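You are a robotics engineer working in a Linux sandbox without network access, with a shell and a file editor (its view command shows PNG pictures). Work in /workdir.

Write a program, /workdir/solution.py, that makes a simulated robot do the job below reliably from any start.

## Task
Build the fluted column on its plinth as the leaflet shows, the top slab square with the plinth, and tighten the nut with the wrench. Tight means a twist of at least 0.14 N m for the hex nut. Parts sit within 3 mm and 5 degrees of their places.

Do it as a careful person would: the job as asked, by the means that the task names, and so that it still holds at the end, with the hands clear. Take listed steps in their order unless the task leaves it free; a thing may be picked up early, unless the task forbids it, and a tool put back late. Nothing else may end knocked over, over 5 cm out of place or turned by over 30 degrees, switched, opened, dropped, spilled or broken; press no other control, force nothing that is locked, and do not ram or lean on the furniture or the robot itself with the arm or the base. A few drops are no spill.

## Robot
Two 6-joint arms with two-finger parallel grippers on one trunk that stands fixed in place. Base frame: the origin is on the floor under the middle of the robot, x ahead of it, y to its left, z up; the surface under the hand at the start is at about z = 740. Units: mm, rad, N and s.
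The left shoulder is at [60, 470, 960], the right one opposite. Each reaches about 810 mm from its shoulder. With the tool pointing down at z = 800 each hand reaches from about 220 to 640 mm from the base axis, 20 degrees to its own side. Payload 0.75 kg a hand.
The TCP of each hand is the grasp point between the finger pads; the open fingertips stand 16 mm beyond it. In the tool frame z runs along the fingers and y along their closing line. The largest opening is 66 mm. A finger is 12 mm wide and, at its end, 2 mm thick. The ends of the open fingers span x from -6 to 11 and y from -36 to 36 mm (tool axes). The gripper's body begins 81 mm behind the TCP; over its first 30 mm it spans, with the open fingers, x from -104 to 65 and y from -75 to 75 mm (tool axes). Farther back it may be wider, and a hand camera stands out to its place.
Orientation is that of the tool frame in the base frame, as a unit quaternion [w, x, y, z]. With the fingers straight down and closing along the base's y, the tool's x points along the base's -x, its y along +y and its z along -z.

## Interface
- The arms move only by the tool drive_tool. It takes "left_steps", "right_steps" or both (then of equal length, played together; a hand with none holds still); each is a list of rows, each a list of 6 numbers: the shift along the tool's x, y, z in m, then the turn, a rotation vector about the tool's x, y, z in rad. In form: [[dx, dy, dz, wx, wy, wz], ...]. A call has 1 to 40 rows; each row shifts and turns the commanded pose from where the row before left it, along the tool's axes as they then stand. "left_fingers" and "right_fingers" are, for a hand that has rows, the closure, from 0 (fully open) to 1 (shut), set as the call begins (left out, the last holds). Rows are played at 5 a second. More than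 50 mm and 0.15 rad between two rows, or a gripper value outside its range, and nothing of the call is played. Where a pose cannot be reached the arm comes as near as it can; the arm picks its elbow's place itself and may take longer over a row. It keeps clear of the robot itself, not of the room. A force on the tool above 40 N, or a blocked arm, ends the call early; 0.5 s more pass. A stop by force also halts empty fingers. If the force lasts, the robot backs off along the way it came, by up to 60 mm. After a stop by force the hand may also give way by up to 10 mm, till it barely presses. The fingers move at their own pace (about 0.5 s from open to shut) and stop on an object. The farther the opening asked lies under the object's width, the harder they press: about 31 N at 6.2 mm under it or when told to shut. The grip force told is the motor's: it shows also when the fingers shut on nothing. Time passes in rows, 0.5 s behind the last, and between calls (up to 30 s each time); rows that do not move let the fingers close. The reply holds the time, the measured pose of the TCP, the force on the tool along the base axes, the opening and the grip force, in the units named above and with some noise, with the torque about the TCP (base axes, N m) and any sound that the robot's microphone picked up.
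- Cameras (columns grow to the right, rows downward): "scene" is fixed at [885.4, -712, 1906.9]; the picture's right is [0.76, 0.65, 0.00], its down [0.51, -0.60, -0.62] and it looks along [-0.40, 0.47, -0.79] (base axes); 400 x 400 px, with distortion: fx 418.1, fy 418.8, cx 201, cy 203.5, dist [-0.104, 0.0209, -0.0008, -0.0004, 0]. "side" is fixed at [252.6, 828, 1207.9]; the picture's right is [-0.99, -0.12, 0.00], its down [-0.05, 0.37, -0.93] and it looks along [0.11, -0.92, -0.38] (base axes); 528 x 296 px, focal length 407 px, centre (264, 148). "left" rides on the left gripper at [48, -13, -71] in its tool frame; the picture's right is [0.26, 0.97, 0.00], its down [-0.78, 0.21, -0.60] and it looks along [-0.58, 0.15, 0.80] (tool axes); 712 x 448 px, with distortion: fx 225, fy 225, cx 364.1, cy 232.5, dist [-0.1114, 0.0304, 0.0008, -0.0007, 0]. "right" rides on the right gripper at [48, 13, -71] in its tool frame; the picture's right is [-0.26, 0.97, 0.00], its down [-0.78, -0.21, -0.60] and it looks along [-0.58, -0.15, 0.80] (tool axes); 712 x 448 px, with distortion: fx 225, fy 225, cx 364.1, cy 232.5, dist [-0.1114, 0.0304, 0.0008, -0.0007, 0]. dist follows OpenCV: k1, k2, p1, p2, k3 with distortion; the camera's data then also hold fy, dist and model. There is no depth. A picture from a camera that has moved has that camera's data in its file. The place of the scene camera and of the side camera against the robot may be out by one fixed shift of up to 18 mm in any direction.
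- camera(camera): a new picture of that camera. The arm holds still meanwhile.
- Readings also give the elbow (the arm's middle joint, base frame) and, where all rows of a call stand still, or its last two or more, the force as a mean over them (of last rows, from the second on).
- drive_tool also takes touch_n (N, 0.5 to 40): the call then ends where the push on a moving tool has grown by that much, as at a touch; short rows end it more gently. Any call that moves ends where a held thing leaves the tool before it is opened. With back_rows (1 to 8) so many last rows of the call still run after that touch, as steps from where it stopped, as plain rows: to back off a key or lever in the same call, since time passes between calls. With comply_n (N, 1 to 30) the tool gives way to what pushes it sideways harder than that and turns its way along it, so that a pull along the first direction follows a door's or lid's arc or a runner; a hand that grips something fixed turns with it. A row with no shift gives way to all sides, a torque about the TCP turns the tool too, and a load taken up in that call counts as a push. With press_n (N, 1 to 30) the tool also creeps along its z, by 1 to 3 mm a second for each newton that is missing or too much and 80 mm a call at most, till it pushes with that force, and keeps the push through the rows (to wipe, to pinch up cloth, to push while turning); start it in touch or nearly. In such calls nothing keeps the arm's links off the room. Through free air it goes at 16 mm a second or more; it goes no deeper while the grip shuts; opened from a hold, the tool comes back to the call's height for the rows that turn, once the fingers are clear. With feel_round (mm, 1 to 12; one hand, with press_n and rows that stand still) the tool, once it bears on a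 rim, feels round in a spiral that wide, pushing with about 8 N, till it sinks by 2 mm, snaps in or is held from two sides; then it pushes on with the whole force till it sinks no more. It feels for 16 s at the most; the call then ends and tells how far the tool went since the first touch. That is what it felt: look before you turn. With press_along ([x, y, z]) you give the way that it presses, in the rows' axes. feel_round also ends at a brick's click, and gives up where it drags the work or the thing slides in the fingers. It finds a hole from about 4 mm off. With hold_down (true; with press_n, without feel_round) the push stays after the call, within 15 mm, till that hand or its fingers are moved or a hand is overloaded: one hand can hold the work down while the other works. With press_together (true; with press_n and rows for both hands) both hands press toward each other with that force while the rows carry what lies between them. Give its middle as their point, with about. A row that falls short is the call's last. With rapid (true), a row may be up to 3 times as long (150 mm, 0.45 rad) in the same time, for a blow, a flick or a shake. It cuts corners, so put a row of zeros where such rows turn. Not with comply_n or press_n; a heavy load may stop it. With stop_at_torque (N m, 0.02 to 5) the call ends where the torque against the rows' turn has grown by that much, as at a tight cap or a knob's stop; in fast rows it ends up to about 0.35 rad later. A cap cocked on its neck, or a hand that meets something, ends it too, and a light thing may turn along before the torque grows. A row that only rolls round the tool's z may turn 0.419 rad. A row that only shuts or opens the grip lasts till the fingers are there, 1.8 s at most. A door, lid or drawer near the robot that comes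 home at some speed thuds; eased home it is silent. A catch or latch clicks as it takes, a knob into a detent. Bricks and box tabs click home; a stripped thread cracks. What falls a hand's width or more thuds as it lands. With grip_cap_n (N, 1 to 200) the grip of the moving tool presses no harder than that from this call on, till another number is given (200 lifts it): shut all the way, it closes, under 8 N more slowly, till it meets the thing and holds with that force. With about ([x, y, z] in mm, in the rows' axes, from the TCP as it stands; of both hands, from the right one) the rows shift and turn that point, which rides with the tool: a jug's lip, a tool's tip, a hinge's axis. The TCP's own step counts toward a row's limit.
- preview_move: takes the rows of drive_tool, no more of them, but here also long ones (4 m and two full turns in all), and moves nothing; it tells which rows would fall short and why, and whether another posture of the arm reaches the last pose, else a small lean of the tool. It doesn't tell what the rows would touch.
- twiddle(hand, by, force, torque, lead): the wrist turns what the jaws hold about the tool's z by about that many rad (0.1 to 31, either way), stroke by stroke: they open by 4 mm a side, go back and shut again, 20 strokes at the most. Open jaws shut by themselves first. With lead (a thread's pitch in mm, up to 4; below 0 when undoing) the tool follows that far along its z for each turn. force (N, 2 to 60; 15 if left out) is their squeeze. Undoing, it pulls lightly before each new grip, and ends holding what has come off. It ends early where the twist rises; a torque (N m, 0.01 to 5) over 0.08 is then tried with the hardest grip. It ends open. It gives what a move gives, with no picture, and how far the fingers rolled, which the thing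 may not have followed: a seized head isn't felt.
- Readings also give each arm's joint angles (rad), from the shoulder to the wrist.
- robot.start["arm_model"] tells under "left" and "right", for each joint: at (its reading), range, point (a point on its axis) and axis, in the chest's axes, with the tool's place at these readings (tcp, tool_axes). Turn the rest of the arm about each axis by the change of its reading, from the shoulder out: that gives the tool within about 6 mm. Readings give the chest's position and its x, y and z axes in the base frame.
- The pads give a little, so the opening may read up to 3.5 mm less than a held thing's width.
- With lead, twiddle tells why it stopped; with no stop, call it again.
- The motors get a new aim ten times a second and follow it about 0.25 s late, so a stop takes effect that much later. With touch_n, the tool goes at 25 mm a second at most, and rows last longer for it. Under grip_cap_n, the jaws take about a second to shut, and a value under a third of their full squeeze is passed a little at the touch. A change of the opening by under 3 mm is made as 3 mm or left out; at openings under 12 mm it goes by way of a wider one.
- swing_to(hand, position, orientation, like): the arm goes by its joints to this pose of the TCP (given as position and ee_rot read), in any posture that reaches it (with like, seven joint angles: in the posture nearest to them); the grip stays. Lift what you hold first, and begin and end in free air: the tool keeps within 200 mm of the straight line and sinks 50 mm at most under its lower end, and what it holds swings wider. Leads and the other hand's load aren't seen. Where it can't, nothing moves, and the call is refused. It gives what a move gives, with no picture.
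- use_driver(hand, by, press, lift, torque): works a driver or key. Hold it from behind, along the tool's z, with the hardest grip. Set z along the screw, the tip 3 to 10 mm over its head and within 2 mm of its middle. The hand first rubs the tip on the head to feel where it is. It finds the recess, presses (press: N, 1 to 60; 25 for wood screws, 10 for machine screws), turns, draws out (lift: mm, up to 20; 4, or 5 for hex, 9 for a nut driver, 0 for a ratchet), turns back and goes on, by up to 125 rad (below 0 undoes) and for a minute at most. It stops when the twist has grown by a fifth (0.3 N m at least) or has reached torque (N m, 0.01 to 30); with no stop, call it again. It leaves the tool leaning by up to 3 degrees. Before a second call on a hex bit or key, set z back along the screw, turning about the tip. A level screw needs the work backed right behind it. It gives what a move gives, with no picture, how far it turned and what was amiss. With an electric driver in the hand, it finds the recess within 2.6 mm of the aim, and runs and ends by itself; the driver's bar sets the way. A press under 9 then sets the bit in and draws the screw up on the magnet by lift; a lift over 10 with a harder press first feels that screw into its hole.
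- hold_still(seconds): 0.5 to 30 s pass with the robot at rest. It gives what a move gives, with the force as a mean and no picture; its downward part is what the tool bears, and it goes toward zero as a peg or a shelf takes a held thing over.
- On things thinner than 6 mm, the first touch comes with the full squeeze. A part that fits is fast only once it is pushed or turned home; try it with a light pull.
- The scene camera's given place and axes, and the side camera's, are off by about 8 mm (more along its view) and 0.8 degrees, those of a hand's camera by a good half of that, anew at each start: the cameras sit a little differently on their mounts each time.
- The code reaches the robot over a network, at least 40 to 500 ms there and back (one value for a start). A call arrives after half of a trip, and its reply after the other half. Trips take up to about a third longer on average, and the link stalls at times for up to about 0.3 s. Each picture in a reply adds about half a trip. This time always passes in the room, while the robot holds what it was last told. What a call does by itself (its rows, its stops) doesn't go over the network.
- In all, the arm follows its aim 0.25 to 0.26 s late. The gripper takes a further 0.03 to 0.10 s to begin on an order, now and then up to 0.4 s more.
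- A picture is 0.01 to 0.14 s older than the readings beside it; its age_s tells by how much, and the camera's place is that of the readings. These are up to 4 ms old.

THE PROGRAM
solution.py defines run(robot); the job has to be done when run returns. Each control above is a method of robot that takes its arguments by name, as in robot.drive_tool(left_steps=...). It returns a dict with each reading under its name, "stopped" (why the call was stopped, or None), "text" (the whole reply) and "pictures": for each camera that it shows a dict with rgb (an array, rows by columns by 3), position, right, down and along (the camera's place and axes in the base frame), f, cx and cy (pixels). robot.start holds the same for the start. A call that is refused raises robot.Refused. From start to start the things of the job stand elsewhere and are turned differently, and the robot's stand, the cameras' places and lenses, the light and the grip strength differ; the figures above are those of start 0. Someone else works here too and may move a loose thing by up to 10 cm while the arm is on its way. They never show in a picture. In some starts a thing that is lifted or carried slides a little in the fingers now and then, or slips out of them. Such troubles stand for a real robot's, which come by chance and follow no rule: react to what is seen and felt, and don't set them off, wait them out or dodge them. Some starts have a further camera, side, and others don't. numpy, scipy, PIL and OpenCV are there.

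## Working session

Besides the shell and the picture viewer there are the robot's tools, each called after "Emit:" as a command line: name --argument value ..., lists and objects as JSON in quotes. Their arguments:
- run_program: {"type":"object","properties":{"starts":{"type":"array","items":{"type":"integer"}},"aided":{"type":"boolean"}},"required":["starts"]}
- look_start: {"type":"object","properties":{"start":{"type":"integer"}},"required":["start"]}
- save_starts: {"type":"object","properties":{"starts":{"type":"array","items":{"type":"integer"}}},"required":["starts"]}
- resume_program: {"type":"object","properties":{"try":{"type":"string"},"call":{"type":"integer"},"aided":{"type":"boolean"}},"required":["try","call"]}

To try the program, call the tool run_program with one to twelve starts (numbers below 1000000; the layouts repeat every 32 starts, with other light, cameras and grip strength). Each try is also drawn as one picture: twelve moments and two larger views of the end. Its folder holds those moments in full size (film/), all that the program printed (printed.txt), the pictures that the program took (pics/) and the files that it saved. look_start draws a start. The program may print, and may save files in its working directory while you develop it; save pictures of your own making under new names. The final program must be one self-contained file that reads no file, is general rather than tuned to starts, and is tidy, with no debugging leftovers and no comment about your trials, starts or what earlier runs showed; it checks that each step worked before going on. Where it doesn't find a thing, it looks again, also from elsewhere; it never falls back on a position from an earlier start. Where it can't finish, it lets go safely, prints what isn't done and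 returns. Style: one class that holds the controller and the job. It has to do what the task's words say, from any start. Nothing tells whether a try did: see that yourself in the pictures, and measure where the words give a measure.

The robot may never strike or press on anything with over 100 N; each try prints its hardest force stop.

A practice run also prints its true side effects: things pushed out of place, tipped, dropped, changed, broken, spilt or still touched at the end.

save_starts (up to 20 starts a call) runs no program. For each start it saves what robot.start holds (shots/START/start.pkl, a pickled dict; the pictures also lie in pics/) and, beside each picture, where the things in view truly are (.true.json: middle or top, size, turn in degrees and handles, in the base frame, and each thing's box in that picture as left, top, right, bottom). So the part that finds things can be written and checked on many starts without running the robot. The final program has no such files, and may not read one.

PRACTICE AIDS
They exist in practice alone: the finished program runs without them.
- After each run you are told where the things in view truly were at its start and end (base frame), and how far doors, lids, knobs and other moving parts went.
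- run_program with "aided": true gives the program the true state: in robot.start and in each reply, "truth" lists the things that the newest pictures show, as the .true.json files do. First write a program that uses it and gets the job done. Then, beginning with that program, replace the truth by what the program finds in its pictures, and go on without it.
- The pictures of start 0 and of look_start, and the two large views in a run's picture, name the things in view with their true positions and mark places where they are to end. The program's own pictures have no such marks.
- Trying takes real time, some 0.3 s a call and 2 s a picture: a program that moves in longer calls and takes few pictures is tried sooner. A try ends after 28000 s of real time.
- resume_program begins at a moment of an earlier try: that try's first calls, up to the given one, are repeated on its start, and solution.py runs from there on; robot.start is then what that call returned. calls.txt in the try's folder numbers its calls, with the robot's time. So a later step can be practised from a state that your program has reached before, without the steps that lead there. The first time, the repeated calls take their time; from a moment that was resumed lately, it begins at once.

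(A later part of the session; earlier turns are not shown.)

```bash
cd /workdir; cat src/70_job.py src/80_run.py
```

```text
    # ------------------------------------------------------------ the steps of the job

    def on_plinth(self, z):
        return self.plinth.pose @ shift(z=z)

    def off_axis(self, pose):
        return np.linalg.norm((pose[:3, 3] - self.plinth.pose[:3, 3])[:2])

    def seats(self, kind):
        """The empty places in the column for parts of this kind."""
        place = SEATS[kind.name][0]
        if kind is not STAVE:
            return alike(kind, self.plinth.pose @ place)
        slots = [self.plinth.pose @ rot_z(k * np.pi / 4) @ place for k in range(8)]
        return [slot for slot in slots if all(gap(part.fitted, slot)[0] > 8 for part in self.column())]

    def note_if_seated(self, part):
        """Counts a part as fitted if it was seen in a place of its kind; the nut may be anywhere down the thread."""
        for seat in self.seats(part.kind):
            if part.kind is NUT:
                seat = seat @ shift(z=np.clip(part.pose[2, 3] - seat[2, 3], STRAP_TOP - ROD_TOP + 4.7, 0))
            off = inv(seat) @ part.pose
            if (np.abs([*off[:3, 3], *np.degrees([np.arccos(min(off[2, 2], 1)), heading(off)])]) < SEATS[part.kind.name][1]).all():
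                part.fitted, part.pose = seat, seat @ rot_z(heading(off) * (part.kind is not STAVE))
                return

    def askew(self, kind):
        """The poses in which a top ring may hang on the tenons, caught on one of them."""
        room = (TENON_TOP - SEATS[kind.name][0][2, 3]) / (2 * kind.inner) if kind in TOP_RINGS else 0
        return [self.on_plinth(TENON_TOP) @ rot_z(way) @ shift(0.5 - kind.inner, 0, -1.85 * kind.inner * np.sin(tilt)) @ rot_y(-tilt) @ shift(kind.inner)
                for way in deg(np.arange(0, 360, 30)) for tilt in (0.62 * room, room) if room]

    def seat(self, hand, seat):
        """Lets the load go over its place and looks whether it has come to rest there."""
        part = self.held[hand]
        self.let_go(hand, seat, self.askew(part.kind))
        self.note_if_seated(part)

    def fit_base_ring(self):
        part = self.loose(BASE_RING)[0]
        heights = (32, 32, 7, 3) if self.off_axis(part.pose) < 25 else (205, 32, 110, 7, 3)
        carry = self.bring(part, [([seat @ shift(z=z) for z in heights], 0) for seat in self.seats(BASE_RING)])
        hand, seat = carry.hand, carry.way[-1] @ shift(z=-3)
        self.guide(hand, [seat @ shift(z=9)], [1.5, 1.5, 1.5, 1, 1, 5], tries=2)
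        self.gauge(hand)
        self.guide(hand, [seat @ shift(z=6.5)], [0.4, 0.4, 1.0, 0.7, 0.7, 5], speed=2)
        drop = max(STEP_TOP - PLINTH_TOP + 0.3 - self.fingertip_level(hand), 1)
        self.guide(hand, [seat @ shift(z=drop)], [0.6, 0.6, 1.2, 1.5, 1.5, 5], speed=2, tries=3, touching=True)
        self.seat(hand, seat)

    def fingertip_level(self, hand):
        """The height of the fingertips' lower corner in the load's own axes."""
        return apply(inv(self.held[hand].in_hand), TIP + [[TIP_HALF, 0, 0], [-TIP_HALF, 0, 0]])[:, 2].min()

    def fit_stave(self):
        """Stands the next stave in a slot: of all pairings of staves with slots, a pair that is easy now."""
        for part in self.loose():
            if part.kind is not STAVE and self.setbacks < 2 and self.hemmed_in_later(part):
                self.bring(part, [])
        staves, slots = self.loose(STAVE), self.seats(STAVE)
        astray = [part for part in staves if self.off_axis(part.pose) < 65]
        if astray:
            staves, slots = astray[:1], [min(slots, key=lambda slot: gap(slot, astray[0].pose)[0])]
        ways = [[([slot @ shift(22, 0, 34)] * 2 + [slot @ shift(-0.8, 0, 22), slot @ shift(-0.7, 0, drop)], extra)
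                 for drop, extra in ((3, 0), (10, 1))] for slot in slots]
        puts = [self.puts(staves[0], way, ignoring=staves) for way in ways]
        ideal = np.array([carry_costs(self.takes(part, ignoring=staves), puts) for part in staves])
        puts = [self.puts(Part(STAVE, None), way) for way in ways]
        present = np.array([carry_costs(self.takes(part), puts) for part in staves])
        urgent = np.array([self.hemmed_in_later(part) for part in staves])[:, None]
        i, j = min(zip(*linear_sum_assignment(ideal + 0.3 * present)), key=lambda pair: (present - 0.5 * ideal - 12 * urgent)[pair])
        carry = self.bring(staves[i], ways[j])
        hand, way = carry.hand, carry.way
        self.guide(hand, [way[2] @ shift(6)], [2, 1.0, 1.5, 0.6, 0.8, 2], tries=3)
        for inward in 0, 0.7, 1.3, 0.3:
            self.guide(hand, [way[2] @ shift(-inward)], [0.7, 0.7, 1.4, 0.4, 0.5, 1.2], speed=3, tries=6, touching=True)
            self.guide(hand, [way[3] @ shift(-inward)], [1.5, 0.8, 1.8, 0.5, 0.6, 1.5], speed=3, tries=4, touching=True)
            self.gauge(hand)
            if (inv(slots[j]) @ self.load_pose(hand))[2, 3] < 13.5:
                return self.seat(hand, slots[j])
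            self.guide(hand, [way[2] @ shift(2, 0, 3)], [2, 2, 2, 1, 1, 3], speed=3, tries=0)
            if self.watcher:
                self.gauge(hand)
            else:
                self.watch(hand, [way[3], way[2]], (25, 55))
        raise Trouble("the stave does not go into its slot")

    def fit_top_ring(self, kind):
        """Slips a ring over the tenons like a lid, the side away from the fingers first, and lets it slide home.

        If it is caught on a tenon, that side goes first the next time."""
        stages, rise = dipping(kind), shift(z=TENON_TOP - SEATS[kind.name][0][2, 3])
        carry = self.bring(self.loose(kind)[0], [([seat @ rise @ step for step in [shift(z=20) @ stages[0], *stages, shift(z=1.5)]], 0)
                                                 for seat in self.seats(kind)[::max(kind.turns // 8, 1)]])
        hand, top = carry.hand, carry.way[-1] @ shift(z=-1.5)
        home = shift(0.6 if kind is SLAB else 3, 0, -6.3) @ rot_y(-deg(3))
        self.watch(hand, carry.way[1:], (18, 45))
        for attempt in range(6):
            self.guide(hand, [top @ stages[1]], [1.2, 0.6, 1.2, 0.7, 1, 2], speed=2.5, tries=5, touching=True)
            self.guide(hand, [top @ step for step in stages[2:] + [home]], [1.2, 1.5, 1.0, 1.5, 1.5, 2], speed=1.5, tries=2, touching=True)
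            self.gauge(hand)
            rim = apply(inv(top) @ self.load_pose(hand), at_height(circle(kind.inner), 0))
            if rim[:, 2].max() < -2.0:
                return self.seat(hand, top @ inv(rise))
            self.guide(hand, [top @ shift(z=6) @ stages[-1], top @ stages[0]], [3, 3, 3, 2, 2, 3], speed=3, tries=0)
            self.gauge(hand)
            stages = dipping(kind, mirrored=rim[rim[:, 2].argmax(), 1] < 0)
        raise Trouble(f"the {kind.name} does not go over the tenons")

    def thread_on(self, hand, top, depth):
        """Lowers the load's hole over the rod's tip by so much, feeling round if it lands on the tip; top is its pose there."""
        feeling = [shift(x, y, -2.0) for x, y in [(0, 0), *circle(1.6, 10), (1.6, 0), (0, 0)]]
        for attempt in range(4):
            self.guide(hand, [top @ shift(z=2.5)], [0.4, 0.4, 0.9, 0.8, 0.8, 2], speed=4)
            for steps in [], feeling:
                self.guide(hand, [top @ step for step in steps + [shift(z=-depth)]], [1, 1, 1, 1, 1, 2], speed=1.5, tries=0, touching=True)
                self.gauge(hand)
                if (inv(top) @ self.load_pose(hand))[2, 3] < -depth / 2:
                    return
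            self.guide(hand, [top @ shift(z=6)], [2, 2, 2, 2, 2, 3], speed=3, tries=0)
            self.gauge(hand)
        raise Trouble(f"the {self.held[hand].kind.name} does not go onto the rod")

    def fit_strap(self):
        part = self.loose(STRAP)[0]
        heights = (26, 26, 8, 1) if self.off_axis(part.pose) < 8 else (32, 23, 8, 1)
        carry = self.bring(part, [([seat @ shift(z=z) for z in heights], 0) for seat in self.seats(STRAP)])
        seat = carry.way[-1] @ shift(z=-1)
        self.watch(carry.hand, [carry.way[1], seat, seat @ shift(z=ROD_TOP - SLAB_TOP)], (12, 40))
        self.thread_on(carry.hand, seat @ shift(z=ROD_TOP - SLAB_TOP), 5.5)
        self.guide(carry.hand, [seat @ shift(z=1.5)], [1.5, 1.5, 1.2, 1.5, 1.5, 0.8], speed=2.5, tries=4, touching=True)
        self.seat(carry.hand, seat)

    def start_nut(self):
        """Sets the nut on the rod's thread and gives it its first turn."""
        part, tops = self.loose(NUT)[0], [self.on_plinth(ROD_TOP) @ rot_z(yaw) for yaw in deg(np.arange(0, 360, 15))]
        ways = [([top @ shift(z=20), top @ shift(z=7)] + [top @ shift(z=-4) @ rot_z(-a) for a in deg(np.arange(0, sweep + 1, 30))], extra)
                for top in tops for sweep, extra in ((120, 0), (60, 1.5))]
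        carry = self.bring(part, ways)
        hand, sweep = carry.hand, deg(30) * (len(carry.way) - 3)
        self.watch(hand, carry.way[1:], (12, 40))
        self.thread_on(hand, carry.way[2] @ shift(z=4), 4.7)
        seat = carry.way[2] @ shift(z=-0.7)
        with suppress(Trouble):
            self.swivel(hand, self.local @ seat, inv(part.in_hand), 0, -sweep, PITCH * sweep / (2 * np.pi))
        self.seat(hand, seat @ rot_z(-sweep))

    def nut_on_rod(self):
        return next(part for part in self.column() if part.kind is NUT)

    def spot_nut(self, nut, view):
        """Finds the nut's height and turn on the rod; returns how far (rad) it is turned from where it was thought."""
        self.local = self.sight(view)
        view.move(inv(self.local))
        fit = best_fit(NUT.mesh, [nut.pose @ rot_z(a) for a in deg([0, 20, -20])], [view], [0.7, 0.7, 1.5, 0.03, 0.03, 0.2],
                       self.blockers([nut]))
        if fit.score < 0.3:
            raise Trouble("the nut is not to be seen on the rod")
        off = wrap(heading(inv(nut.pose) @ fit.pose), np.pi / 3)
        nut.pose = self.on_plinth(fit.pose[2, 3] - self.plinth.pose[2, 3]) @ rot_z(heading(inv(self.plinth.pose) @ nut.pose) + off)
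        nut.fitted = nut.pose
        return off

    def plan_strokes(self, nut):
        """The hand and grasp, the nut's pose at the start of a stroke, and the widest sweep that is easy."""
        solids, best = self.standing([nut], sunk=4), None
        for sweep, hand, pose in itertools.product(deg([180, 120, 60]), SIDE, alike(NUT, nut.pose)):
            station = Station(hand, NUT, [pose @ rot_z(-a) for a in np.linspace(sweep + 0.05, -0.15, 9)], solids, 8, self.whim(NUT))
            for k in np.argsort(station.bound):
                rest = NUT.grasps[k].cost + 10 / sweep
                if station.bound[k] + rest < (best.cost if best else np.inf) and np.isfinite(station.cost(k)):
                    best = Record(cost=station.bound[k] + rest, hand=hand, grasp=NUT.grasps[k], start=pose, sweep=sweep)
        if not best:
            raise Trouble("no hand can turn the nut")
        return best

    def spin(self, hand, axis, hold, start, stop):
        """Grips the nut lightly, turns it from one angle toward the other and lets go; returns the angle reached."""
        T = axis @ rot_z(start) @ hold
        self.slide(hand, T, speed=3, rest=1, learn=False)
        self.settle(hand, T, shift(*TIP), [1.5, 1.2, 1.1, 2, 2, 3], tries=2, learn=False)
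        self.fingers(hand, 0, rest=2, grip_cap_n=LIGHT_GRIP)
        try:
            self.swivel(hand, axis, hold, start, stop, PITCH * (start - stop) / (2 * np.pi))
        except Trouble:
            stop = (start + stop) / 2 + heading(rot_z(-(start + stop) / 2) @ inv(axis) @ self.tool(hand) @ inv(hold))
        self.fingers(hand, NUT_CLEAR, grip_cap_n=200)
        return stop

    def run_nut_down(self):
        """Spins the nut down to the strap.  The last strokes are odd twelfths of a turn, so its flats show if it stays behind."""
        nut = self.nut_on_rod()
        plan, twelfth = self.plan_strokes(nut), deg(30)
        hand, tool = plan.hand, plan.grasp.tool
        nut.pose = plan.start
        self.park(OTHER[hand])
        self.fingers(hand, NUT_CLEAR)
        self.travel(hand, inverse(hand, nut.pose @ shift(z=16) @ tool))
        self.slide(hand, nut.pose @ shift(z=4) @ tool, rest=2)
        self.spot_nut(nut, self.picture(hand))
        heights, stalls = [nut.pose[2, 3] - self.on_plinth(STRAP_TOP)[2, 3]], 0
        while stalls < 2:
            left = heights[-1]
            if len(heights) > 100 or (len(heights) > 20 and left > 1.5 and heights[-20] - left < 0.8):
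                raise Trouble("the nut does not run down")
            level = shift(z=self.on_plinth(STRAP_TOP + left)[2, 3] - plan.start[2, 3]) @ plan.start
            start, stop = wrap(heading(inv(level) @ nut.pose) + twelfth / 2, 2 * twelfth) - twelfth / 2, -plan.sweep
            if left < 0.5 + plan.sweep / 4 or (len(heights) > 10 and heights[-10] - left < 0.3):
                stop = start - twelfth * (3 if start - stop > 2.8 * twelfth and not stalls else 1)
            stop = self.spin(hand, self.local @ level, shift(z=-np.clip(left - 1.2, -0.4, 2)) @ tool, start, stop)
            sunk, anew = PITCH * (start - stop) / (2 * np.pi), wrap(stop + twelfth / 2, 2 * twelfth) - twelfth / 2
            with suppress(Trouble):
                self.swivel(hand, self.local @ level @ shift(z=2.5 - sunk), tool, stop, anew, -1.0, deg(7.8), rest=2)
            self.trail[hand] = [shift(z=25) @ self.tool(hand)]
            nut.pose = level @ shift(z=-sunk) @ rot_z(anew)
            behind = self.spot_nut(nut, self.picture(hand))
            heights.append(0.7 * (left - sunk) + 0.3 * (nut.pose[2, 3] - self.on_plinth(STRAP_TOP)[2, 3]))
            stalls = stalls + 1 if abs(behind) > deg(11) and left < 1.5 else 0
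        self.withdraw(hand)
        self.snug, self.turned = True, 0.0

    def twist_felt(self, hand):
        """The clockwise twist (N m) on the load, from the last joint's torque and from how far that joint trails."""
        axis, trailing = self.tool(hand)[:3, 2], SIDE[hand] * (self.read_joints(hand) - self.command[hand])[5]
        return ((ROLL_STIFFNESS * trailing - axis @ self.reply[hand + "_wrist_torque"]) / 2 - ROLL_FRICTION) / abs(axis[2])

    def jaw_angle(self, hand, axis):
        return heading(inv(axis) @ self.load_pose(hand))

    def on_flats(self, hand, axis):
        """Looks whether the spanner's jaw is well round the nut."""
        self.gauge(hand)
        along, across, above = (rot_z(-self.jaw_angle(hand, axis)) @ inv(axis) @ self.load_pose(hand))[:3, 3]
        return along > -3.5 and abs(across) < 2.5 and above < 3.0

    def set_spanner(self, hand, jaw):
        """Slides the jaw onto the nut's flats, rocking it if it sticks; False if it does not get there."""
        self.guide(hand, [jaw @ shift(-17)], [1.5, 1.0, 1.2, 1, 0.7, 1], speed=2.5, tries=3)
        self.gauge(hand)
        self.guide(hand, [jaw @ shift(-15)], [1.5, 0.5, 0.7, 1, 0.7, 0.8], speed=2.5, tries=6)
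        for rocking in [0], [-5, 5, 0], [-10, 10, -5, 0]:
            self.guide(hand, [jaw @ rot_z(deg(angle)) @ shift(0.5) for angle in rocking], [1.2, 1.2, 1.2, 1, 1, 1],
                       speed=2, tries=1, touching=True)
            if self.on_flats(hand, jaw):
                return True
        return False

    def pull_spanner(self, hand, axis, stop):
        """Turns the spanner toward this angle bit by bit, until the nut is tight or the jaw is no longer round it."""
        nut, angle = self.nut_on_rod(), self.jaw_angle(hand, axis)
        for bit in range(14):
            step = min(np.clip(TIGHT_TURN + deg(4) - self.turned, deg(9), deg(18)), angle - stop)
            if self.tight or step < deg(6):
                return
            self.swivel(hand, self.local @ axis, shift(0.5) @ inv(self.held[hand].in_hand), angle, angle - step, step=deg(2.2), rest=2)
            twist, seated = self.twist_felt(hand), self.on_flats(hand, axis)
            before, angle = angle, self.jaw_angle(hand, axis)
            nut.pose = nut.fitted = axis @ rot_z(angle + PLAY - FLATS) @ shift(z=-JAW_RISE)
            self.turned += before - angle - PLAY * (bit == 0)
            if not seated:
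                return
            self.tight = twist > (TIGHT if self.turned > TIGHT_TURN else 3 * TIGHT)

    def recount(self, nut):
        """Lets the watching hand look whether the nut stands as the spanner should have left it."""
        reckoned = nut.pose
        with suppress(Trouble):
            behind = self.spot_nut(nut, self.picture(self.watcher))
            if abs(behind) > deg(12):
                reckoned, self.turned = reckoned @ rot_z(behind), max(self.turned - behind % deg(60), 0)
        nut.pose = nut.fitted = reckoned

    def strokes(self, nut):
        """Ways for the spanner onto the nut and round it.  It goes on most readily in line with the arm, which gives sideways."""
        for hand, k, lost, sweep in itertools.product(SIDE, range(6), deg([0, 15, 30, 45]), deg([105, 75])):
            jaw = self.on_plinth(STRAP_TOP + JAW_RISE) @ rot_z(heading(inv(self.plinth.pose) @ nut.pose) + FLATS + k * np.pi / 3)
            askew = np.arccos(np.clip(jaw[:2, 0] @ unit((jaw[:3, 3] - SHOULDER[hand])[:2]), -1, 1))
            first = jaw @ rot_z(lost)
            yield ([first @ shift(z=20) @ BESIDE, first @ BESIDE]
                   + [first @ rot_z(-angle) @ shift(x) for angle in np.linspace(0, sweep, 4) for x in (-20, 0)],
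                   (askew / deg(35)) ** 2 + (deg(105) - sweep + lost) / deg(45), hand)

    def tighten(self):
        """Sets the spanner on the nut's flats and turns it, stroke by stroke, until the nut is tight."""
        nut, part = self.nut_on_rod(), self.loose(SPANNER)[0]
        carry = self.bring(part, list(self.strokes(nut)))
        hand, first = carry.hand, carry.way[3]
        last, angle = heading(inv(first) @ carry.way[-1]), 0.0
        self.watch(hand, carry.way[1:], (28, 55))
        for stroke in range(8):
            start = 0.05 - (heading(inv(nut.pose) @ first) - FLATS + 0.05) % deg(60)
            if abs(start - angle) > 0.02:
                self.swivel(hand, self.local @ first, BESIDE @ inv(part.in_hand), angle, start, rest=2)
            try:
                if self.set_spanner(hand, first @ rot_z(start)):
                    self.pull_spanner(hand, first, last)
            finally:
                angle = self.jaw_angle(hand, first) + deg(4)
                jaw, tool = self.local @ first @ rot_z(angle), inv(part.in_hand)
                self.withdraw(hand, jaw @ tool, jaw @ shift(-20) @ tool, jaw @ BESIDE @ tool, speed=3, rest=2)
            if self.watcher:
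                self.recount(nut)
            if self.tight:
                self.withdraw(hand, shift(z=20) @ self.tool(hand))
                return self.unload(hand)
            self.gauge(hand)
        raise Trouble("the nut does not come tight")

    def return_spanner(self):
        carry = self.bring(self.loose(SPANNER)[0], [([shift(z=LIFT) @ self.spanner_home] * 2 + [self.spanner_home], 0)])
        self.lower(carry.hand, self.spanner_home)

    # ------------------------------------------------------------ the job as a whole

    def spanner_is_home(self):
        if self.spanner_home is None:
            return True
        return any(part.in_hand is None and np.less(gap(part.pose, self.spanner_home), (25, 0.2)).all() for part in self.loose(SPANNER))

    def steps_left(self):
        """What is still to do, in the leaflet's order: in words, the kind of thing that it takes, and how."""
        methods = {BASE_RING.name: self.fit_base_ring, STAVE.name: self.fit_stave, STRAP.name: self.fit_strap, NUT.name: self.start_nut}
        steps = [(f"fit the {kind.name}", kind, methods.get(kind.name, functools.partial(self.fit_top_ring, kind)))
                 for kind in LEAFLET_ORDER[1:] for count in range(self.missing(kind) + len(self.loose(kind)))]
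        steps += [("run the nut down", NUT, self.run_nut_down)] * (not self.snug)
        steps += [("tighten the nut", SPANNER, self.tighten)] * (not self.tight)
        return steps + [("put the spanner back", SPANNER, self.return_spanner)] * (not self.spanner_is_home())

    def free_hand(self, hand):
        """After a step went wrong: backs the hand out, sets down what it still holds, and parks it."""
        load = self.held[hand]
        if load:
            self.reply = self.robot.hold_still(seconds=1.0)
            if self.width(hand) < 4:
                load.pose, load.in_hand, self.held[hand] = self.tool(hand) @ load.in_hand, None, None
                self.parts.remove(load)
                self.lost.append(load)
        elif self.width(hand) >= 4 and self.reply[hand + "_finger_force"] > 2:
            self.fingers(hand, self.width(hand) + 12, rest=3, grip_cap_n=200)
        with suppress(Trouble):
            self.withdraw(hand)
        if self.held[hand]:
            with suppress(Trouble):
                self.unload(hand)
        self.park(hand)
        if self.held[hand]:
            raise Trouble(f"the {load.kind.name} could not be set down")
        self.fingers(hand, OPEN, grip_cap_n=200)

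    def free_hands(self):
        for hand in sorted(SIDE, key=lambda hand: self.tool(hand)[2, 3]):
            self.free_hand(hand)

    def advance(self):
        """Does the next step, looking over the table first if anything is in doubt."""
        if not self.calibrated:
            self.take_stock(self.calibrate())
        elif self.in_doubt:
            self.free_hands()
            self.take_stock(self.tour(scatter=1.0))
        self.in_doubt, before = False, self.steps_left()
        if not before:
            return
        words, kind, step = before[0]
        if not self.loose(kind) and step != self.run_nut_down:
            raise Trouble(f"no {kind.name} is to be seen")
        step()
        if [words for words, _, _ in self.steps_left()] == [words for words, _, _ in before]:
            self.setbacks += 1
            print(f"Could not {words} this time.")
        else:
            self.setbacks = 0

    def build(self):
        for attempt in range(MOST_STEPS):
            if not (self.steps_left() or self.in_doubt) or self.setbacks > MOST_SETBACKS or self.reply["t"] > MOST_SECONDS:
                break
            try:
                self.advance()
            except Trouble as trouble:
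                self.setbacks, self.in_doubt = self.setbacks + 1, True
                print(f"Looking again, because {trouble}.")
        for attempt in range(3):
            with suppress(Trouble):
                self.free_hands()
                break
        left = dict.fromkeys(words for words, _, _ in self.steps_left())
        print("Not done: " + ", ".join(left) + "." if left else "The column is built and its nut is tight.")


def run(robot):
    ColumnBuilder(robot).build()
```

```bash
cd /workdir; cat lg.sh; cat t74.py t70.py t112.py; sed -n 45,72p src/50_ctrl.py; cat src/20_plan.py
```

```text
#!/bin/bash
# lg.sh run from to [pattern-to-drop]
sed -E 's/ +/ /g; s/\[ /[/g; s/\. / /g; s/\.\]/]/g; s/^ //' runs/$1/log.txt | awk -v a=$2 -v b=$3 '{n=($1=="----")?$2:(($1 ~ /^[0-9]+$/)?$1:n)} n>=a && n<=b' | grep -vE "${4:-XXXX}" | cut -c1-${W:-170}
from dev import *
exec(open('devlog.py').read())
import re
def at(run,n,V=None,cache={}):
    if run not in cache: cache.clear();cache[run]=(shots(run),pickle.load(open(f'runs/{run}/shots.pkl','rb')))
    V,S=cache[run];i=[s['n'] for s in S].index(n)
    ck=max(int(f.split('_')[-1][:-4]) for f in glob.glob(f'runs/{run}/ck_*.pkl') if int(f.split('_')[-1][:-4])<n)
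    if ck==0: ck=min(c for c in (int(f.split('_')[-1][:-4]) for f in glob.glob(f'runs/{run}/ck_*.pkl')) if c)
    b=load(None,f'runs/{run}/ck_{ck}.pkl');b.parts=[];b.held={h:None for h in SIDE}
    for nme,P,ih,h,ft in S[i]['parts']:
        p=Part(KINDS[nme],P);p.in_hand=ih;p.fitted=ft;b.parts.append(p)
        if h: b.held[h[0]]=p
    b.plinth=b.parts[0];import copy;return b,copy.copy(V[i])
if __name__=='__main__':
  for s in sys.argv[1:]:
    run='015_start'+s;step=None
    for l in open(f'runs/{run}/log.txt'):
        if l.startswith('----'): step=l.split("['")[-1].split("'")[0]
        if ' let_go ' in l and 'stave' not in step:
            n=int(l.split()[0]);b,v=at(run,n);P=[p for p in b.loose() if b.off_axis(p.pose)<10]
            if not P: continue
            p=P[0];v.move(inv(b.sight(v)))
            f=best_fit(p.kind.mesh,[p.pose],[v],[1.2,1.2,1.5,.02,.02,.04],b.blockers([p]))
            print(s,n,p.kind.name,'score %.2f n%d'%(f.score,f.count),six(inv(p.pose)@f.pose).round(1),l.split('TRUE')[-1].strip())
from dev import *
run=sys.argv[1];ns=list(map(int,sys.argv[2:]));S=shots(run)
ims=[]
for n in ns:
    v=min(S,key=lambda v:abs(v.n-n));ims.append(ov(v,1.4))
show(grid(ims,2))
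from dev import *
run=sys.argv[1];name=sys.argv[2]
S=pickle.load(open(f'runs/{run}/shots.pkl','rb'));last=None
for s in S:
    if len(sys.argv)>3 and not int(sys.argv[3])<=s['n']<=int(sys.argv[4]): continue
    for t in s['truth'] or []:
        if name in t['name']:
            k=(tuple(t['centre']),t['yaw'],t['tilt'])
            if k!=last: print(s['n'],k,t.get('foot_top_z'))
            last=k
    return inverse(hand, shift(x, y * s, z) @ rot_z(deg(way) * s) @ rot_y(-deg(lean)) @ rot_z(deg(roll) * s) @ DOWN)


def alike(kind, pose):
    return [pose @ rot_z(2 * np.pi * k / kind.turns) for k in range(kind.turns)]


def twins(kind, pose):
    """The poses that look much like this one from above."""
    middle = shift(*kind.mesh.middle)
    flips = [np.eye(4)] + [rot_z(np.pi)] * (kind.turns == 1)
    if kind is STAVE and abs(pose[2, 2]) < 0.7:
        flips += [rot_x(np.pi), rot_y(np.pi)]
    return [pose @ middle @ flip @ inv(middle) for flip in flips]


def propped(kind, pose):
    """The twins of a level pose; for a stave also poses with one end up, in which its outline may lie elsewhere along it."""
    poses = twins(kind, pose)
    if kind is STAVE:
        poses += [twin @ shift(z=along) @ rot_y(0.18 * np.sign(-twin[2, 0])) for twin in poses for along in (-30, 0, 30)]
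    return poses


def dipped(kind, start, stop, toward=0, push=0, steepest=15):
    """A top ring's pose from the middle of the tenons' tops, tilted so that it covers their rim between two angles (degrees)."""
    low, hinge = rot_z(deg(start + stop) / 2 - np.pi), -kind.inner * np.cos(deg(stop - start) / 2)
    room = TENON_TOP - SEATS[kind.name][0][2, 3] - 2


# ---------------------------------------------------------------- room for the arms

def solid(pose, half, rounding=0.0, wall=None):
    """An obstacle: a box with rounded upright edges; with wall, only a shell that thick about its sides."""
    return Record(pose=pose, half=np.array(half, float), rounding=rounding, wall=wall)


def moved(solids, pose):
    return [solid(pose @ s.pose, s.half, s.rounding, s.wall) for s in solids]


def top_of(thing):
    return thing.pose[2, 3] + np.abs(thing.pose[2, :3]) @ thing.half


def distance_to(thing, points):
    local = np.abs((points - thing.pose[:3, 3]) @ thing.pose[:3, :3])
    dx, dy = local[..., 0] - thing.half[0] + thing.rounding, local[..., 1] - thing.half[1] + thing.rounding
    side = np.hypot(np.maximum(dx, 0), np.maximum(dy, 0)) + np.minimum(np.maximum(dx, dy), 0) - thing.rounding
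    if thing.wall is not None:
        side = np.abs(side + thing.wall / 2) - thing.wall / 2
    dz = local[..., 2] - thing.half[2]
    return np.hypot(np.maximum(side, 0), np.maximum(dz, 0)) + np.minimum(np.maximum(side, dz), 0)


def clearances(points, radii, solids, far):
    """How far each ball is from the nearest solid, far at most."""
    flat, radii = points.reshape(-1, 3), np.broadcast_to(radii, points.shape[:-1]).ravel()
    least, x, y, z = np.full(len(flat), float(far)), *flat.T.copy()
    reach = radii + far
    for thing in solids:
        middle, half = thing.pose[:3, 3], np.abs(thing.pose[:3, :3]) @ thing.half
        near = np.nonzero((z - reach < middle[2] + half[2]) & (np.abs(x - middle[0]) < half[0] + reach)
                          & (np.abs(y - middle[1]) < half[1] + reach))[0]
        if len(near):
            least[near] = np.minimum(least[near], distance_to(thing, flat[near]) - radii[near])
    return least.reshape(points.shape[:-1])


def batch_frames(hand, Q):
    """Elbow, wrist and tool axes for many sets of joint angles."""
    s = SIDE[hand]
    upper = STAND[hand][:3, :3] @ turns(2, -s * Q[:, 0]) @ turns(1, Q[:, 1])
    elbow = STAND[hand][:3, 3] + upper @ [ELBOW_OFFSET, 0, UPPER_ARM]
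    fore = upper @ turns(1, Q[:, 2])
    wrist = elbow + FOREARM * fore[:, :, 2]
    return elbow, wrist, fore @ turns(2, -s * Q[:, 3]) @ turns(1, Q[:, 4]) @ turns(2, -s * Q[:, 5])


ARM_SHARES = np.array([0.0, 0.2, 0.35, 0.5, 0.62, 0.74, 0.87, 1.0])
ARM_RADII = np.array([45.0, 35, 35, 38, 42, 42, 42, 42])


def body_points(hand, Q, balls):
    """Centres (one set for each row of Q) and radii of the balls on the tool and along the forearm."""
    elbow, wrist, R = batch_frames(hand, np.atleast_2d(Q))
    tool = wrist[:, None] + (balls[:, :3] + [0, 0, HAND]) @ R.transpose(0, 2, 1)
    arm = elbow[:, None] + (wrist - elbow)[:, None] * ARM_SHARES[:, None]
    return np.concatenate([tool, arm], 1), np.r_[balls[:, 3], ARM_RADII]


def arm_solids(hand, q, width):
    """An arm at these joint angles, as an obstacle for the other."""
    _, upper, elbow, _, _, tool = arm_frames(hand, q)
    return ([solid(upper @ shift(20, 0, 150), (60, 45, 190), 20), solid(elbow @ shift(z=150), (45, 45, 195), 30)]
            + moved([solid(shift(z=-150), (40, 45, 50), 25), solid(shift(z=-92), (30, 78, 20)),
                     solid(shift(-20, 0, -108), (88, 26, 42)), solid(shift(z=-50), (28, width / 2 + 27, 25)),
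                     solid(shift(2, 0, -5), (15, width / 2 + 14, 21))], tool))


class Room:
    """What one arm, with its load, has to keep clear of."""

    def __init__(self, hand, balls, solids):
        self.hand, self.balls = hand, balls
        self.solids = solids + [solid(shift(*SHOULDER[hand] - [0, 0, 60]), (75, 75, 110), 75)]

    def clearance(self, Q, far=45.0):
        """The least distance to anything, at most far, for each set of joint angles."""
        return clearances(*body_points(self.hand, Q, self.balls), self.solids, far).min(1)

    def path(self, start, goal, rng, margin):
        """Waypoints from start to goal; the margin kept dwindles to what the ends have. None if none is found."""
        ends = np.array([start, goal])
        end_points, end_room = body_points(self.hand, ends, self.balls)[0], self.clearance(ends) - 1.0

        def is_free(a, b):
            Q = np.linspace(a, b, int(np.abs(b - a) @ JOINT_LEVERS / 14) + 2)
            for part in (Q[2::4], Q[0::4], Q[1::2]):
                if len(part):
                    points, radii = body_points(self.hand, part, self.balls)
                    gone = np.linalg.norm(points[:, None] - end_points, axis=3)
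                    wanted = np.minimum((end_room[:, None] + 0.2 * np.maximum(gone - 12, 0)).min(1), margin)
                    if (clearances(points, radii, self.solids, margin + 1) < wanted).any():
                        return False
            return (Q[:, 2] - Q[:, 1] < max(MOST_FOLDED, (ends[:, 2] - ends[:, 1]).max() + 0.01)).all()

        if is_free(start, goal):
            return [start, goal]
        trees = [[(start, None)], [(goal, None)]]
        low = np.maximum(ends.min(0) - [0.4, 0.9, 0.7, 0.7, 0.7, 0.5], JOINT_LOW + 0.1)
        high = np.minimum(ends.max(0) + [0.4, 0.2, 0.5, 0.7, 0.7, 0.5], JOINT_HIGH - 0.1)
        low[2], low[4] = max(low[2], 0.45), max(low[4], 0.3)

        def grow(tree, target, stride):
            parent = int(np.argmin(np.abs(np.array([q for q, _ in tree]) - target) @ JOINT_LEVERS))
            q = tree[parent][0]
            step = q + (target - q) * min(1.0, stride / (np.abs(target - q) @ JOINT_LEVERS + 1e-6))
            if not is_free(q, step):
                return False
            tree.append((step, parent))
            return True

        for tree in trees:
            for lift in [0, -0.15, 0.1, 0, 0, 0], [0, -0.4, 0.2, 0, 0, 0], [0, -0.4, 0.55, 0, 0, 0]:
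                grow(tree, np.clip(tree[0][0] + lift, low, high), 1e6)
        for attempt in range(500):
            tree, other = trees[attempt % 2], trees[1 - attempt % 2]
            if ((attempt < 2 or grow(tree, rng.uniform(low, high), rng.choice([60, 200, 600])))
                    and grow(other, tree[-1][0], 1e6)):
                halves = []
                for branch in trees:
                    node, half = len(branch) - 1, []
                    while node is not None:
                        half.append(branch[node][0])
                        node = branch[node][1]
                    halves.append(half)
                return shorten(halves[0][::-1] + halves[1][1:], is_free, rng)
        return None


def shorten(path, is_free, rng):
    for attempt in range(16):
        k = 0
        while attempt % 5 == 0 and k < len(path) - 2:
            if is_free(path[k], path[k + 2]):
                del path[k + 1]
            else:
                k += 1
        if len(path) == 2:
            break
        k, share = rng.integers(1, len(path) - 1), rng.uniform(0.2, 0.8)
        corner = path[k] + (path[k - 1] * share + path[k + 1] * (1 - share) - path[k]) * rng.uniform(0.1, 0.6, 6)
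        if is_free(path[k - 1], corner) and is_free(corner, path[k + 1]):
            path[k] = corner
    return path


BACK_OFF = 42.0


class Station:
    """One hand taking a part from a place, or bringing it there along a way; rates each grasp of the part."""

    def __init__(self, hand, kind, way, solids, play, extra=0.0):
        self.hand, self.kind, self.way, self.solids, self.play = hand, kind, way, solids, play
        tools = np.array(way) @ np.array([hold.tool for hold in kind.grasps])[:, None]
        self.Q = inverse(hand, np.concatenate([tools] + [tools[:, -1:] @ shift(z=-BACK_OFF * k / 3) for k in (1, 2, 3)], 1))
        spare = ease_along(self.Q)
        stretch = 0.2 / np.sin(np.maximum(np.nan_to_num(self.Q[:, len(way) - 1, 2]) - 0.196, 0.1) / 2)
        self.bound = np.where(spare > 0.01, 0.25 / (np.abs(spare) + 0.03) + stretch, np.inf) + extra
        self.costs = {}

    def cost(self, k):
        if k not in self.costs:
            balls = hand_balls(self.hand, self.kind.grasps[k].width + 2 * self.play)
            balls[:, 3] += np.minimum(0.04 * (TIP[2] - balls[:, 2]), 6)
            room = Room(self.hand, balls, self.solids).clearance(self.Q[k], 12).min()
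            self.costs[k] = self.bound[k] + 4 / (room + 0.5) if room > 0.3 else np.inf
        return self.costs[k]


def best_carry(takes, puts, patience=400):
    """The cheapest way to carry a part from one of these stations to one of those, in one grasp; None if none."""
    pairs = [(take, put) for take in takes for put in puts if take.hand == put.hand]
    if not pairs:
        return None
    own = np.array([hold.cost for hold in takes[0].kind.grasps])
    bounds = np.array([take.bound + put.bound + own for take, put in pairs])
    best = None
    for index in np.argsort(bounds, axis=None):
        pair, k = divmod(index, len(own))
        if bounds[pair, k] + 0.7 >= (best.cost if best else np.inf) or patience < 0:
            break
        take, put = pairs[pair]
        patience -= (k not in take.costs) + (k not in put.costs)
        if take.cost(k) < np.inf and take.cost(k) + put.cost(k) + own[k] < (best.cost if best else np.inf):
            best = Record(cost=take.cost(k) + put.cost(k) + own[k], hand=take.hand, grasp=take.kind.grasps[k],
                          play=take.play, start=take.way[-1], lift=(take.way[0] - take.way[-1])[2, 3], way=put.way, staged=False)
    return best


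def carry_costs(takes, choices):
    """The cost of the best carry to each of several lists of stations; a fixed high one where it takes two grasps."""
    carries = [best_carry(takes, puts, 60) for puts in choices]
    return [min(carry.cost, 12.0) if carry else 12.0 for carry in carries]


def cheapest(stations, count):
    """For each hand and grasp, the least cost among these stations."""
    costs = {hand: np.full(count, np.inf) for hand in SIDE}
    for station in stations:
        for k in np.nonzero(station.bound + 0.3 < costs[station.hand])[0]:
            costs[station.hand][k] = min(costs[station.hand][k], station.cost(k))
    return costs
```

```bash
cd /workdir; W=190 ./lg.sh 017_start187 400 870 "XXXX" | head -150
```

```text
400 617s take top slab right w17.9 lean -30 cost 3.0 width 17.4 at [605 -488 738]
404 626s gauge score 0.57 n347 doubt [0.1 0.1 0.2] moved [0.8 0.3 1.3 -1.6 -0.1 -0.5] local [-0.4 1 -0 ]
408 630s gauge score 0.55 n568 doubt [0.1 0.1 0.1] moved [-0.2 0.3 -0.7 0.9 0.2 -0.2] local [-0.6 1.3 0.3]
408 630s watch dist 193 elev 38 az-own -139
410 634s guide z192.7 calls 2 off [-0.5 -0 0.3 -0 0.4 0.6] F[-4 -4 -0]
411 638s guide z183.7 calls 1 off [-0 0.3 0.9 -0.3 -0.1 0.2] F[9 7 0]
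413 638s gauge score 0.56 n535 doubt [0.1 0.1 0.1] moved [0.1 0.3 -0.2 0.9 -0.4 -0.1] local [-0.5 2.2 1.3]
417 643s let_go off [0.7 0.2 -0.8 -0.2 -0.2 -0 ] TRUE [-1 0 186] r1.0 az180 yaw 2.0 tilt 0
---- 417 643s cpu 44 next: ['fit the strap']
417 643s set_aside [] False
425 657s check strap score 0.84 n88 moved [1 -0.6 -0.6 -0 -0 0.2]
427 659s check strap score 0.79 n159 moved [0.1 -0.4 -0.7 -0 -0 -0.1]
429 662s take strap left w6.0 lean -20 cost 19.1 width 12.0 at [586 140 739]
433 671s let_go off [-83.8 31.4 0.4 -0.6 -0.1 0 ] TRUE [122 204 2] r237.7 az59 yaw 88.0 tilt 0
433 671s tug_clear strap
433 671s set_aside [] False
437 675s check strap score 0.75 n161 moved [-0.6 0.7 0.1 -0 -0 0.2]
439 677s check strap score 0.75 n322 moved [0.3 -0.2 -0.1 -0 -0 -0 ]
441 680s take strap left w6.0 lean -10 cost 19.3 width 11.7 at [585 141 739]
445 689s let_go off [-83 32 1.3 1.1 -0.4 -0.2] TRUE [122 204 2] r237.7 az59 yaw 88.0 tilt 0
445 689s tug_clear strap
445 689s set_aside [] False
449 693s check strap score 0.83 n96 moved [-0.5 -0.3 -0.4 -0 0 0.1]
451 695s check strap score 0.81 n167 moved [-0.1 -0.1 -0.3 -0 0 -0.1]
455 700s take strap left w6.0 lean -20 cost 18.6 width 11.7 at [586 141 739]
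459 708s let_go off [-84 29.7 0.6 -1 0.4 -0.8] TRUE [123 204 2] r238.2 az59 yaw 87.0 tilt 0
459 708s tug_clear strap
459 708s set_aside [] False
463 713s check strap score 0.86 n77 moved [-0.1 0.2 -0.1 -0 -0 0.2]
465 715s check strap score 0.84 n147 moved [0 -0.2 -0.3 -0 -0 -0.1]
468 719s take strap left w6.0 lean -20 cost 18.8 width 11.7 at [587 141 739]
472 727s let_go off [-84 29 0.7 -0.1 0.1 -0.3] TRUE [123 205 2] r239.1 az59 yaw 87.0 tilt 0
472 727s tug_clear strap
472 727s set_aside [] False
476 732s check strap score 0.84 n80 moved [0.1 0.2 -0.2 -0 -0 -0 ]
478 734s check strap score 0.85 n147 moved [0 0 0.1 -0 -0 0 ]
480 737s take strap left w6.0 lean -20 cost 18.8 width 12.0 at [587 141 739]
484 745s let_go off [-82.8 28 0.4 -0.1 0 -0.7] TRUE [124 206 2] r240.4 az59 yaw 86.0 tilt 0
484 745s tug_clear strap
484 745s set_aside [] False
488 750s check strap score 0.88 n89 moved [0.1 0.1 -0.1 -0 -0 0.1]
490 752s check strap score 0.86 n152 moved [-0.1 0 -0.1 -0 -0 -0.1]
492 755s take strap left w6.0 lean -20 cost 18.6 width 11.7 at [588 142 739]
496 764s let_go off [-83.7 26.9 0.5 -0 -0 -0.8] TRUE [125 207 2] r241.8 az59 yaw 86.0 tilt 0
496 764s tug_clear strap
496 764s set_aside [] False
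500 768s check strap score 0.87 n104 moved [-0.1 0.3 0.1 -0 -0 0.3]
502 770s check strap score 0.87 n180 moved [-0.1 0 -0 -0 -0 -0.1]
505 774s take strap left w6.0 lean -20 cost 18.3 width 11.7 at [588 144 739]
509 783s let_go off [-84.8 25.4 0.8 0.1 0.1 -0.5] TRUE [125 208 2] r242.7 az59 yaw 85.0 tilt 0
509 783s tug_clear strap
Looking again, because the strap could not be fetched.
---- 509 783s cpu 53 next: ['fit the strap'] (in doubt)
512 788s free_hand left
513 789s free_hand right
still_there top slab score 0.63 n1143 likeness 0.77
578 891s take_stock 20 views fitted 13 missing [] | spanne[281, -13, 760] strap[588, 144, 742] nut[332, -96, 748]
578 891s set_aside [] False
582 902s check strap score 0.79 n119 moved [0.9 -0.1 -0.4 -0 0 -0 ]
584 904s check strap score 0.81 n201 moved [0.1 -0.3 -0.4 -0 0 0 ]
590 912s take strap left w6.0 lean -20 cost 19.5 width 12.5 at [588 145 739]
594 920s let_go off [-85.1 24.9 -0.1 -0.8 0.1 -0.1] TRUE [125 208 2] r242.7 az59 yaw 85.0 tilt 0
594 920s tug_clear strap
594 920s set_aside [] False
598 924s check strap score 0.85 n103 moved [0.6 0.3 -0 -0 -0 0.1]
600 926s check strap score 0.84 n170 moved [0 -0.1 -0.2 -0 -0 -0.1]
602 929s take strap left w6.0 lean -20 cost 18.5 width 12.5 at [589 144 739]
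606 938s let_go off [-84.3 26.8 0.6 0 -0 -0.7] TRUE [125 208 2] r242.7 az59 yaw 85.0 tilt 0
606 938s tug_clear strap
606 938s set_aside [] False
610 943s check strap score 0.84 n105 moved [0.2 0.2 -0 -0 -0 0.3]
612 945s check strap score 0.83 n180 moved [0 -0.1 -0 -0 -0 -0.1]
614 948s take strap left w6.0 lean -20 cost 19.2 width 12.5 at [589 144 739]
618 956s let_go off [-84.7 24.8 0.3 0.2 -0.1 -0.2] TRUE [125 208 2] r242.7 az59 yaw 85.0 tilt 0
618 956s tug_clear strap
618 956s set_aside [] False
622 961s check strap score 0.83 n106 moved [-0 0.3 0.1 -0 -0 0.2]
624 963s check strap score 0.84 n177 moved [0 -0.1 -0 -0 -0 -0 ]
630 970s take strap left w6.0 lean -20 cost 19.2 width 12.5 at [589 145 739]
634 978s let_go off [-83.6 24.5 0.1 -0 0.1 -0.7] TRUE [126 208 2] r243.2 az59 yaw 84.0 tilt 0
634 978s tug_clear strap
634 978s set_aside [] False
638 983s check strap score 0.82 n112 moved [0.2 0.3 0.2 -0 -0 0.1]
640 985s check strap score 0.84 n183 moved [0 0 0 -0 -0 0]
643 989s take strap left w6.0 lean -20 cost 19.7 width 12.5 at [589 145 739]
647 998s let_go off [-84.1 22.8 0.2 -0 0 -0.5] TRUE [126 209 2] r244.0 az59 yaw 84.0 tilt 0
647 998s tug_clear strap
647 998s set_aside [] False
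651 1002s check strap score 0.80 n122 moved [-0.1 0.5 -0.1 -0 -0 0.2]
653 1004s check strap score 0.82 n207 moved [0.1 -0 -0.1 -0 -0 -0.1]
657 1009s take strap left w6.0 lean -20 cost 18.6 width 12.5 at [590 146 739]
661 1018s let_go off [-84.4 22.9 0.2 0.1 -0 -0.6] TRUE [127 210 2] r245.4 az59 yaw 83.0 tilt 0
661 1018s tug_clear strap
661 1018s set_aside [] False
665 1023s check strap score 0.77 n129 moved [-0.1 0.2 0.2 -0 -0 0.3]
667 1024s check strap score 0.79 n230 moved [0.1 -0.1 -0.2 -0 -0 -0 ]
670 1029s take strap left w6.0 lean -20 cost 18.4 width 12.5 at [590 147 739]
674 1037s let_go off [-83.9 22.4 0.3 -0.2 0.1 -0.5] TRUE [127 211 2] r246.3 az59 yaw 83.0 tilt 0
674 1037s tug_clear strap
Looking again, because the strap could not be fetched.
---- 674 1037s cpu 69 next: ['fit the strap'] (in doubt)
677 1043s free_hand left
678 1044s free_hand right
still_there top slab score 0.63 n1070 likeness 0.76
742 1140s take_stock 20 views fitted 13 missing [] | spanne[281, -13, 760] strap[590, 147, 742] nut[333, -96, 747]
742 1140s set_aside [] False
746 1151s check strap score 0.77 n147 moved [1.2 -0.2 -0.5 -0 -0 0 ]
748 1153s check strap score 0.77 n279 moved [0.1 -0.2 -0.3 -0 -0 0 ]
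751 1157s take strap left w6.0 lean -20 cost 18.4 width 12.5 at [590 148 739]
755 1166s let_go off [-87.8 23.1 0 -0.5 0 -0.2] TRUE [127 212 2] r247.1 az59 yaw 83.0 tilt 0
755 1166s tug_clear strap
755 1166s set_aside [] False
759 1171s check strap score 0.81 n84 moved [-0.5 0.2 0.2 -0 -0 0 ]
761 1173s check strap score 0.79 n164 moved [0.1 -0 -0 -0 0 -0 ]
763 1176s take strap left w6.0 lean -20 cost 18.9 width 12.5 at [591 148 739]
767 1184s let_go off [-3.5 4.8 -1.2 -0.9 -0.2 -2.2] TRUE [142 254 2] r291.0 az61 yaw 81.0 tilt 0
767 1184s tug_clear strap
771 1188s check strap score 0.75 n124 moved [0.7 0.9 0.4 -0 -0 -0 ]
773 1190s check strap score 0.71 n272 moved [-0.1 -0 -0 -0 -0 0 ]
776 1195s take strap left w28.0 lean -30 cost 14.1 width 27.6 at [606 189 739]
779 1201s gauge score 0.70 n147 doubt [0.1 0.2 0.2] moved [0.3 0.9 -0.2 -1 -0.3 -0.5] local [0 0 0]
781 1204s guide z6.3 calls 2 off [-0.9 0.5 -0.3 0.2 0.1 0.1] F[-4 1 2]
782 1206s guide z0.3 calls 1 off [-0.1 0 1.4 0.1 -0 -0.1] F[-1 0 1]
785 1210s let_go off [-0.7 -0.5 0.6 -0.1 -0.2 0 ] TRUE [36 498 2] r499.3 az86 yaw -120.0 tilt 0
789 1214s check strap score 0.69 n101 moved [-0.4 0.2 -0.1 0 -0 0 ]
791 1216s check strap score 0.65 n221 moved [0.1 -0.1 -0.1 0 -0 -0 ]
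797 1223s take strap left w28.0 lean -50 cost 4.3 width 27.6 at [500 434 740]
801 1232s gauge score 0.71 n124 doubt [0.2 0.2 0.1] moved [0.6 0.6 0.2 1.1 -0.1 -0.2] local [0.3 -0.6 -0.9]
805 1236s gauge score 0.70 n221 doubt [0.2 0.1 0.1] moved [0.5 0.1 -0.3 0.1 -0 -0.1] local [0.5 -1.5 -0.6]
805 1236s watch dist 160 elev 34 az-own 142
816 1248s guide z212.5 calls 11 off [-0.7 2.2 0.8 0.3 0.5 -0.1] F[2 -3 -3]
817 1250s guide z204.5 calls 1 off [0.7 2.8 5.5 0.4 -0.2 0.4] F[10 -9 -1]
819 1250s gauge score 0.72 n222 doubt [0.2 0.1 0.1] moved [0.8 0.6 -0.2 -0.5 -0.4 -0.3] local [0.6 -1.5 -0.7]
820 1256s guide z204.5 calls 1 off [1.1 4.4 5 -0.2 -0.6 1 ] F[2 -1 10]
822 1256s gauge score 0.74 n222 doubt [0.2 0.1 0.1] moved [0.1 0.1 -0 0.1 -0 0.2] local [1.1 -1.6 -1.2]
823 1258s guide z216.0 calls 1 off [-0.7 3.3 0.9 0.2 0.5 0.6] F[-1 1 -6]
825 1258s gauge score 0.68 n219 doubt [0.2 0.1 0.1] moved [-0.2 -0.7 0.3 -0.5 -0.2 -0.7] local [0.7 -1.6 -0.8]
836 1270s guide z212.5 calls 11 off [0.3 1.8 3.3 0.2 0.1 0.4] F[3 -4 -3]
837 1273s guide z204.5 calls 1 off [2.5 3.9 5.5 0.1 -0.6 0.8] F[5 -4 10]
839 1273s gauge score 0.73 n222 doubt [0.2 0.1 0.1] moved [0.2 0.6 -0.3 0.3 0.1 0.6] local [1.1 -1.7 -1.1]
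840 1279s guide z204.5 calls 1 off [0.7 1.4 -1.6 -0.1 0.1 0.3] F[-0 -2 3]
842 1279s gauge score 0.68 n214 doubt [0.2 0.1 0.1] moved [-0.9 -0.9 0.3 0.7 0.4 -0.1] local [0.1 -1.1 -0.9]
845 1283s guide z194.8 calls 3 off [-0.3 1.5 -0.9 -0.1 0.2 0.4] F[5 -6 -3]
849 1287s let_go off [-0.6 1.3 0.1 0.6 -0.3 0.7] TRUE [1 0 195] r1.0 az0 yaw 93.0 tilt 0
---- 849 1287s cpu 83 next: ['fit the nut']
862 1307s inspect_nut score 0.68 n206 tilt 0 z 5.4 TRUE c[-0.55 -0.02 -0.54] yaw -81.0 tilt 0
866 1314s check nut score 0.67 n59 moved [-1.7 0.4 -0.1 0 -0 3 ]
868 1316s check nut score 0.69 n125 moved [0 0.4 -0.5 0 -0 0.4]
```

```bash
cd /workdir; W=190 ./lg.sh 017_start187 868 1300 "XXXX" | head -70; python3 t70.py 017_start187 425 427 433 759
```

```text
868 1316s check nut score 0.69 n125 moved [0 0.4 -0.5 0 -0 0.4]
871 1320s take nut right w13.0 lean -20 cost 4.4 width 12.2 at [334 -95 744]
878 1332s gauge score 0.62 n105 doubt [0.2 0.3 0.1] moved [-1 1.5 0.8 -1.3 -1.1 6.9] local [-1 0.4 -0.4]
882 1335s gauge score 0.63 n99 doubt [0.3 0.3 0.2] moved [0.6 0.7 -0.2 3.5 -2.4 -2 ] local [-0.1 1 -0.4]
882 1335s watch dist 175 elev 31 az-own 162
884 1338s guide z212.5 calls 2 off [-0 -0.3 0.3 0 -0.3 0.1] F[-9 -8 -2]
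885 1340s guide z205.3 calls 1 off [0.4 0.1 0.8 0 -0.2 0.2] F[7 3 13]
887 1340s gauge score 0.65 n93 doubt [0.3 0.3 0.2] moved [0.2 0.1 -0.6 0.7 -1.1 0.2] local [0.2 1.9 -0.6]
892 1350s let_go off [0.1 0.5 -0.2 0.1 0.5 -1.9] TRUE [0 -1 208] r1.0 az-90 yaw -172.0 tilt 0
---- 892 1350s cpu 88 next: ['run the nut down']
892 1350s plan_strokes right lean -30 sweep 120 cost 6.1
899 1361s spot_nut z6.07 behind -5 T[0 -1 208] y-172.0 t0
905 1375s spot_nut z5.59 behind -2 T[0 0 208] y73.0 t0
911 1390s spot_nut z5.37 behind -4 T[0 0 207] y-47.0 t0
917 1403s spot_nut z4.77 behind -3 T[0 0 207] y-167.0 t0
923 1418s spot_nut z4.26 behind -3 T[0 0 206] y73.0 t0
929 1432s spot_nut z4.11 behind -3 T[0 0 206] y-47.0 t0
935 1446s spot_nut z3.98 behind -4 T[0 0 206] y-167.0 t0
941 1460s spot_nut z3.65 behind -4 T[0 0 205] y73.0 t0
947 1474s spot_nut z3.33 behind -4 T[0 0 205] y-47.0 t0
953 1488s spot_nut z2.78 behind -3 T[0 0 204] y-167.0 t0
959 1502s spot_nut z1.96 behind -3 T[0 0 204] y73.0 t0
965 1517s spot_nut z1.73 behind -3 T[0 0 203] y-47.0 t0
971 1531s spot_nut z1.28 behind -3 T[0 0 203] y-167.0 t0
977 1545s spot_nut z0.84 behind -4 T[0 0 203] y74.0 t0
983 1556s spot_nut z0.64 behind -1 T[0 0 202] y-19.0 t0
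989 1569s spot_nut z0.36 behind 1 T[0 0 202] y-110.0 t0
!! call 992 drive_tool stopped in row 2 (right hand): the held thing left the tool; the commanded pose is now the measured one []
Looking again, because the right arm was stopped: stopped in row 2 (right hand): the held thing left the tool; the commanded pose is now the measured one.
---- 992 1574s cpu 93 next: ['run the nut down'] (in doubt)
997 1582s free_hand right
998 1583s free_hand left
still_there nut score 0.62 n250 likeness 0.11
still_there strap score 0.64 n513 likeness 0.84
still_there nut score 0.18 n248 likeness 0.11
1062 1678s take_stock 20 views fitted 14 missing ['nut'] | spanne[281, -13, 760]
Looking again, because no nut is to be seen.
---- 1062 1678s cpu 97 next: ['fit the nut'] (in doubt)
1063 1682s free_hand right
1064 1683s free_hand left
still_there strap score 0.65 n454 likeness 0.84
still_there nut score 0.18 n241 likeness 0.12
1128 1782s take_stock 20 views fitted 14 missing ['nut'] | spanne[281, -13, 760]
Looking again, because no nut is to be seen.
---- 1128 1782s cpu 101 next: ['fit the nut'] (in doubt)
1129 1786s free_hand right
1130 1786s free_hand left
still_there strap score 0.65 n521 likeness 0.85
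still_there nut score 0.20 n255 likeness 0.13
1194 1885s take_stock 20 views fitted 14 missing ['nut'] | spanne[281, -12, 760]
Looking again, because no nut is to be seen.
---- 1194 1885s cpu 106 next: ['fit the nut'] (in doubt)
1195 1890s free_hand right
1196 1890s free_hand left
still_there strap score 0.63 n558 likeness 0.84
still_there nut score 0.26 n267 likeness 0.17
1261 1992s take_stock 20 views fitted 14 missing ['nut'] | spanne[281, -13, 760]
Looking again, because no nut is to be seen.
---- 1261 1992s cpu 110 next: ['fit the nut'] (in doubt)
1262 1997s free_hand right
1263 1998s free_hand left
still_there strap score 0.65 n504 likeness 0.86
still_there nut score 0.25 n267 likeness 0.16
```

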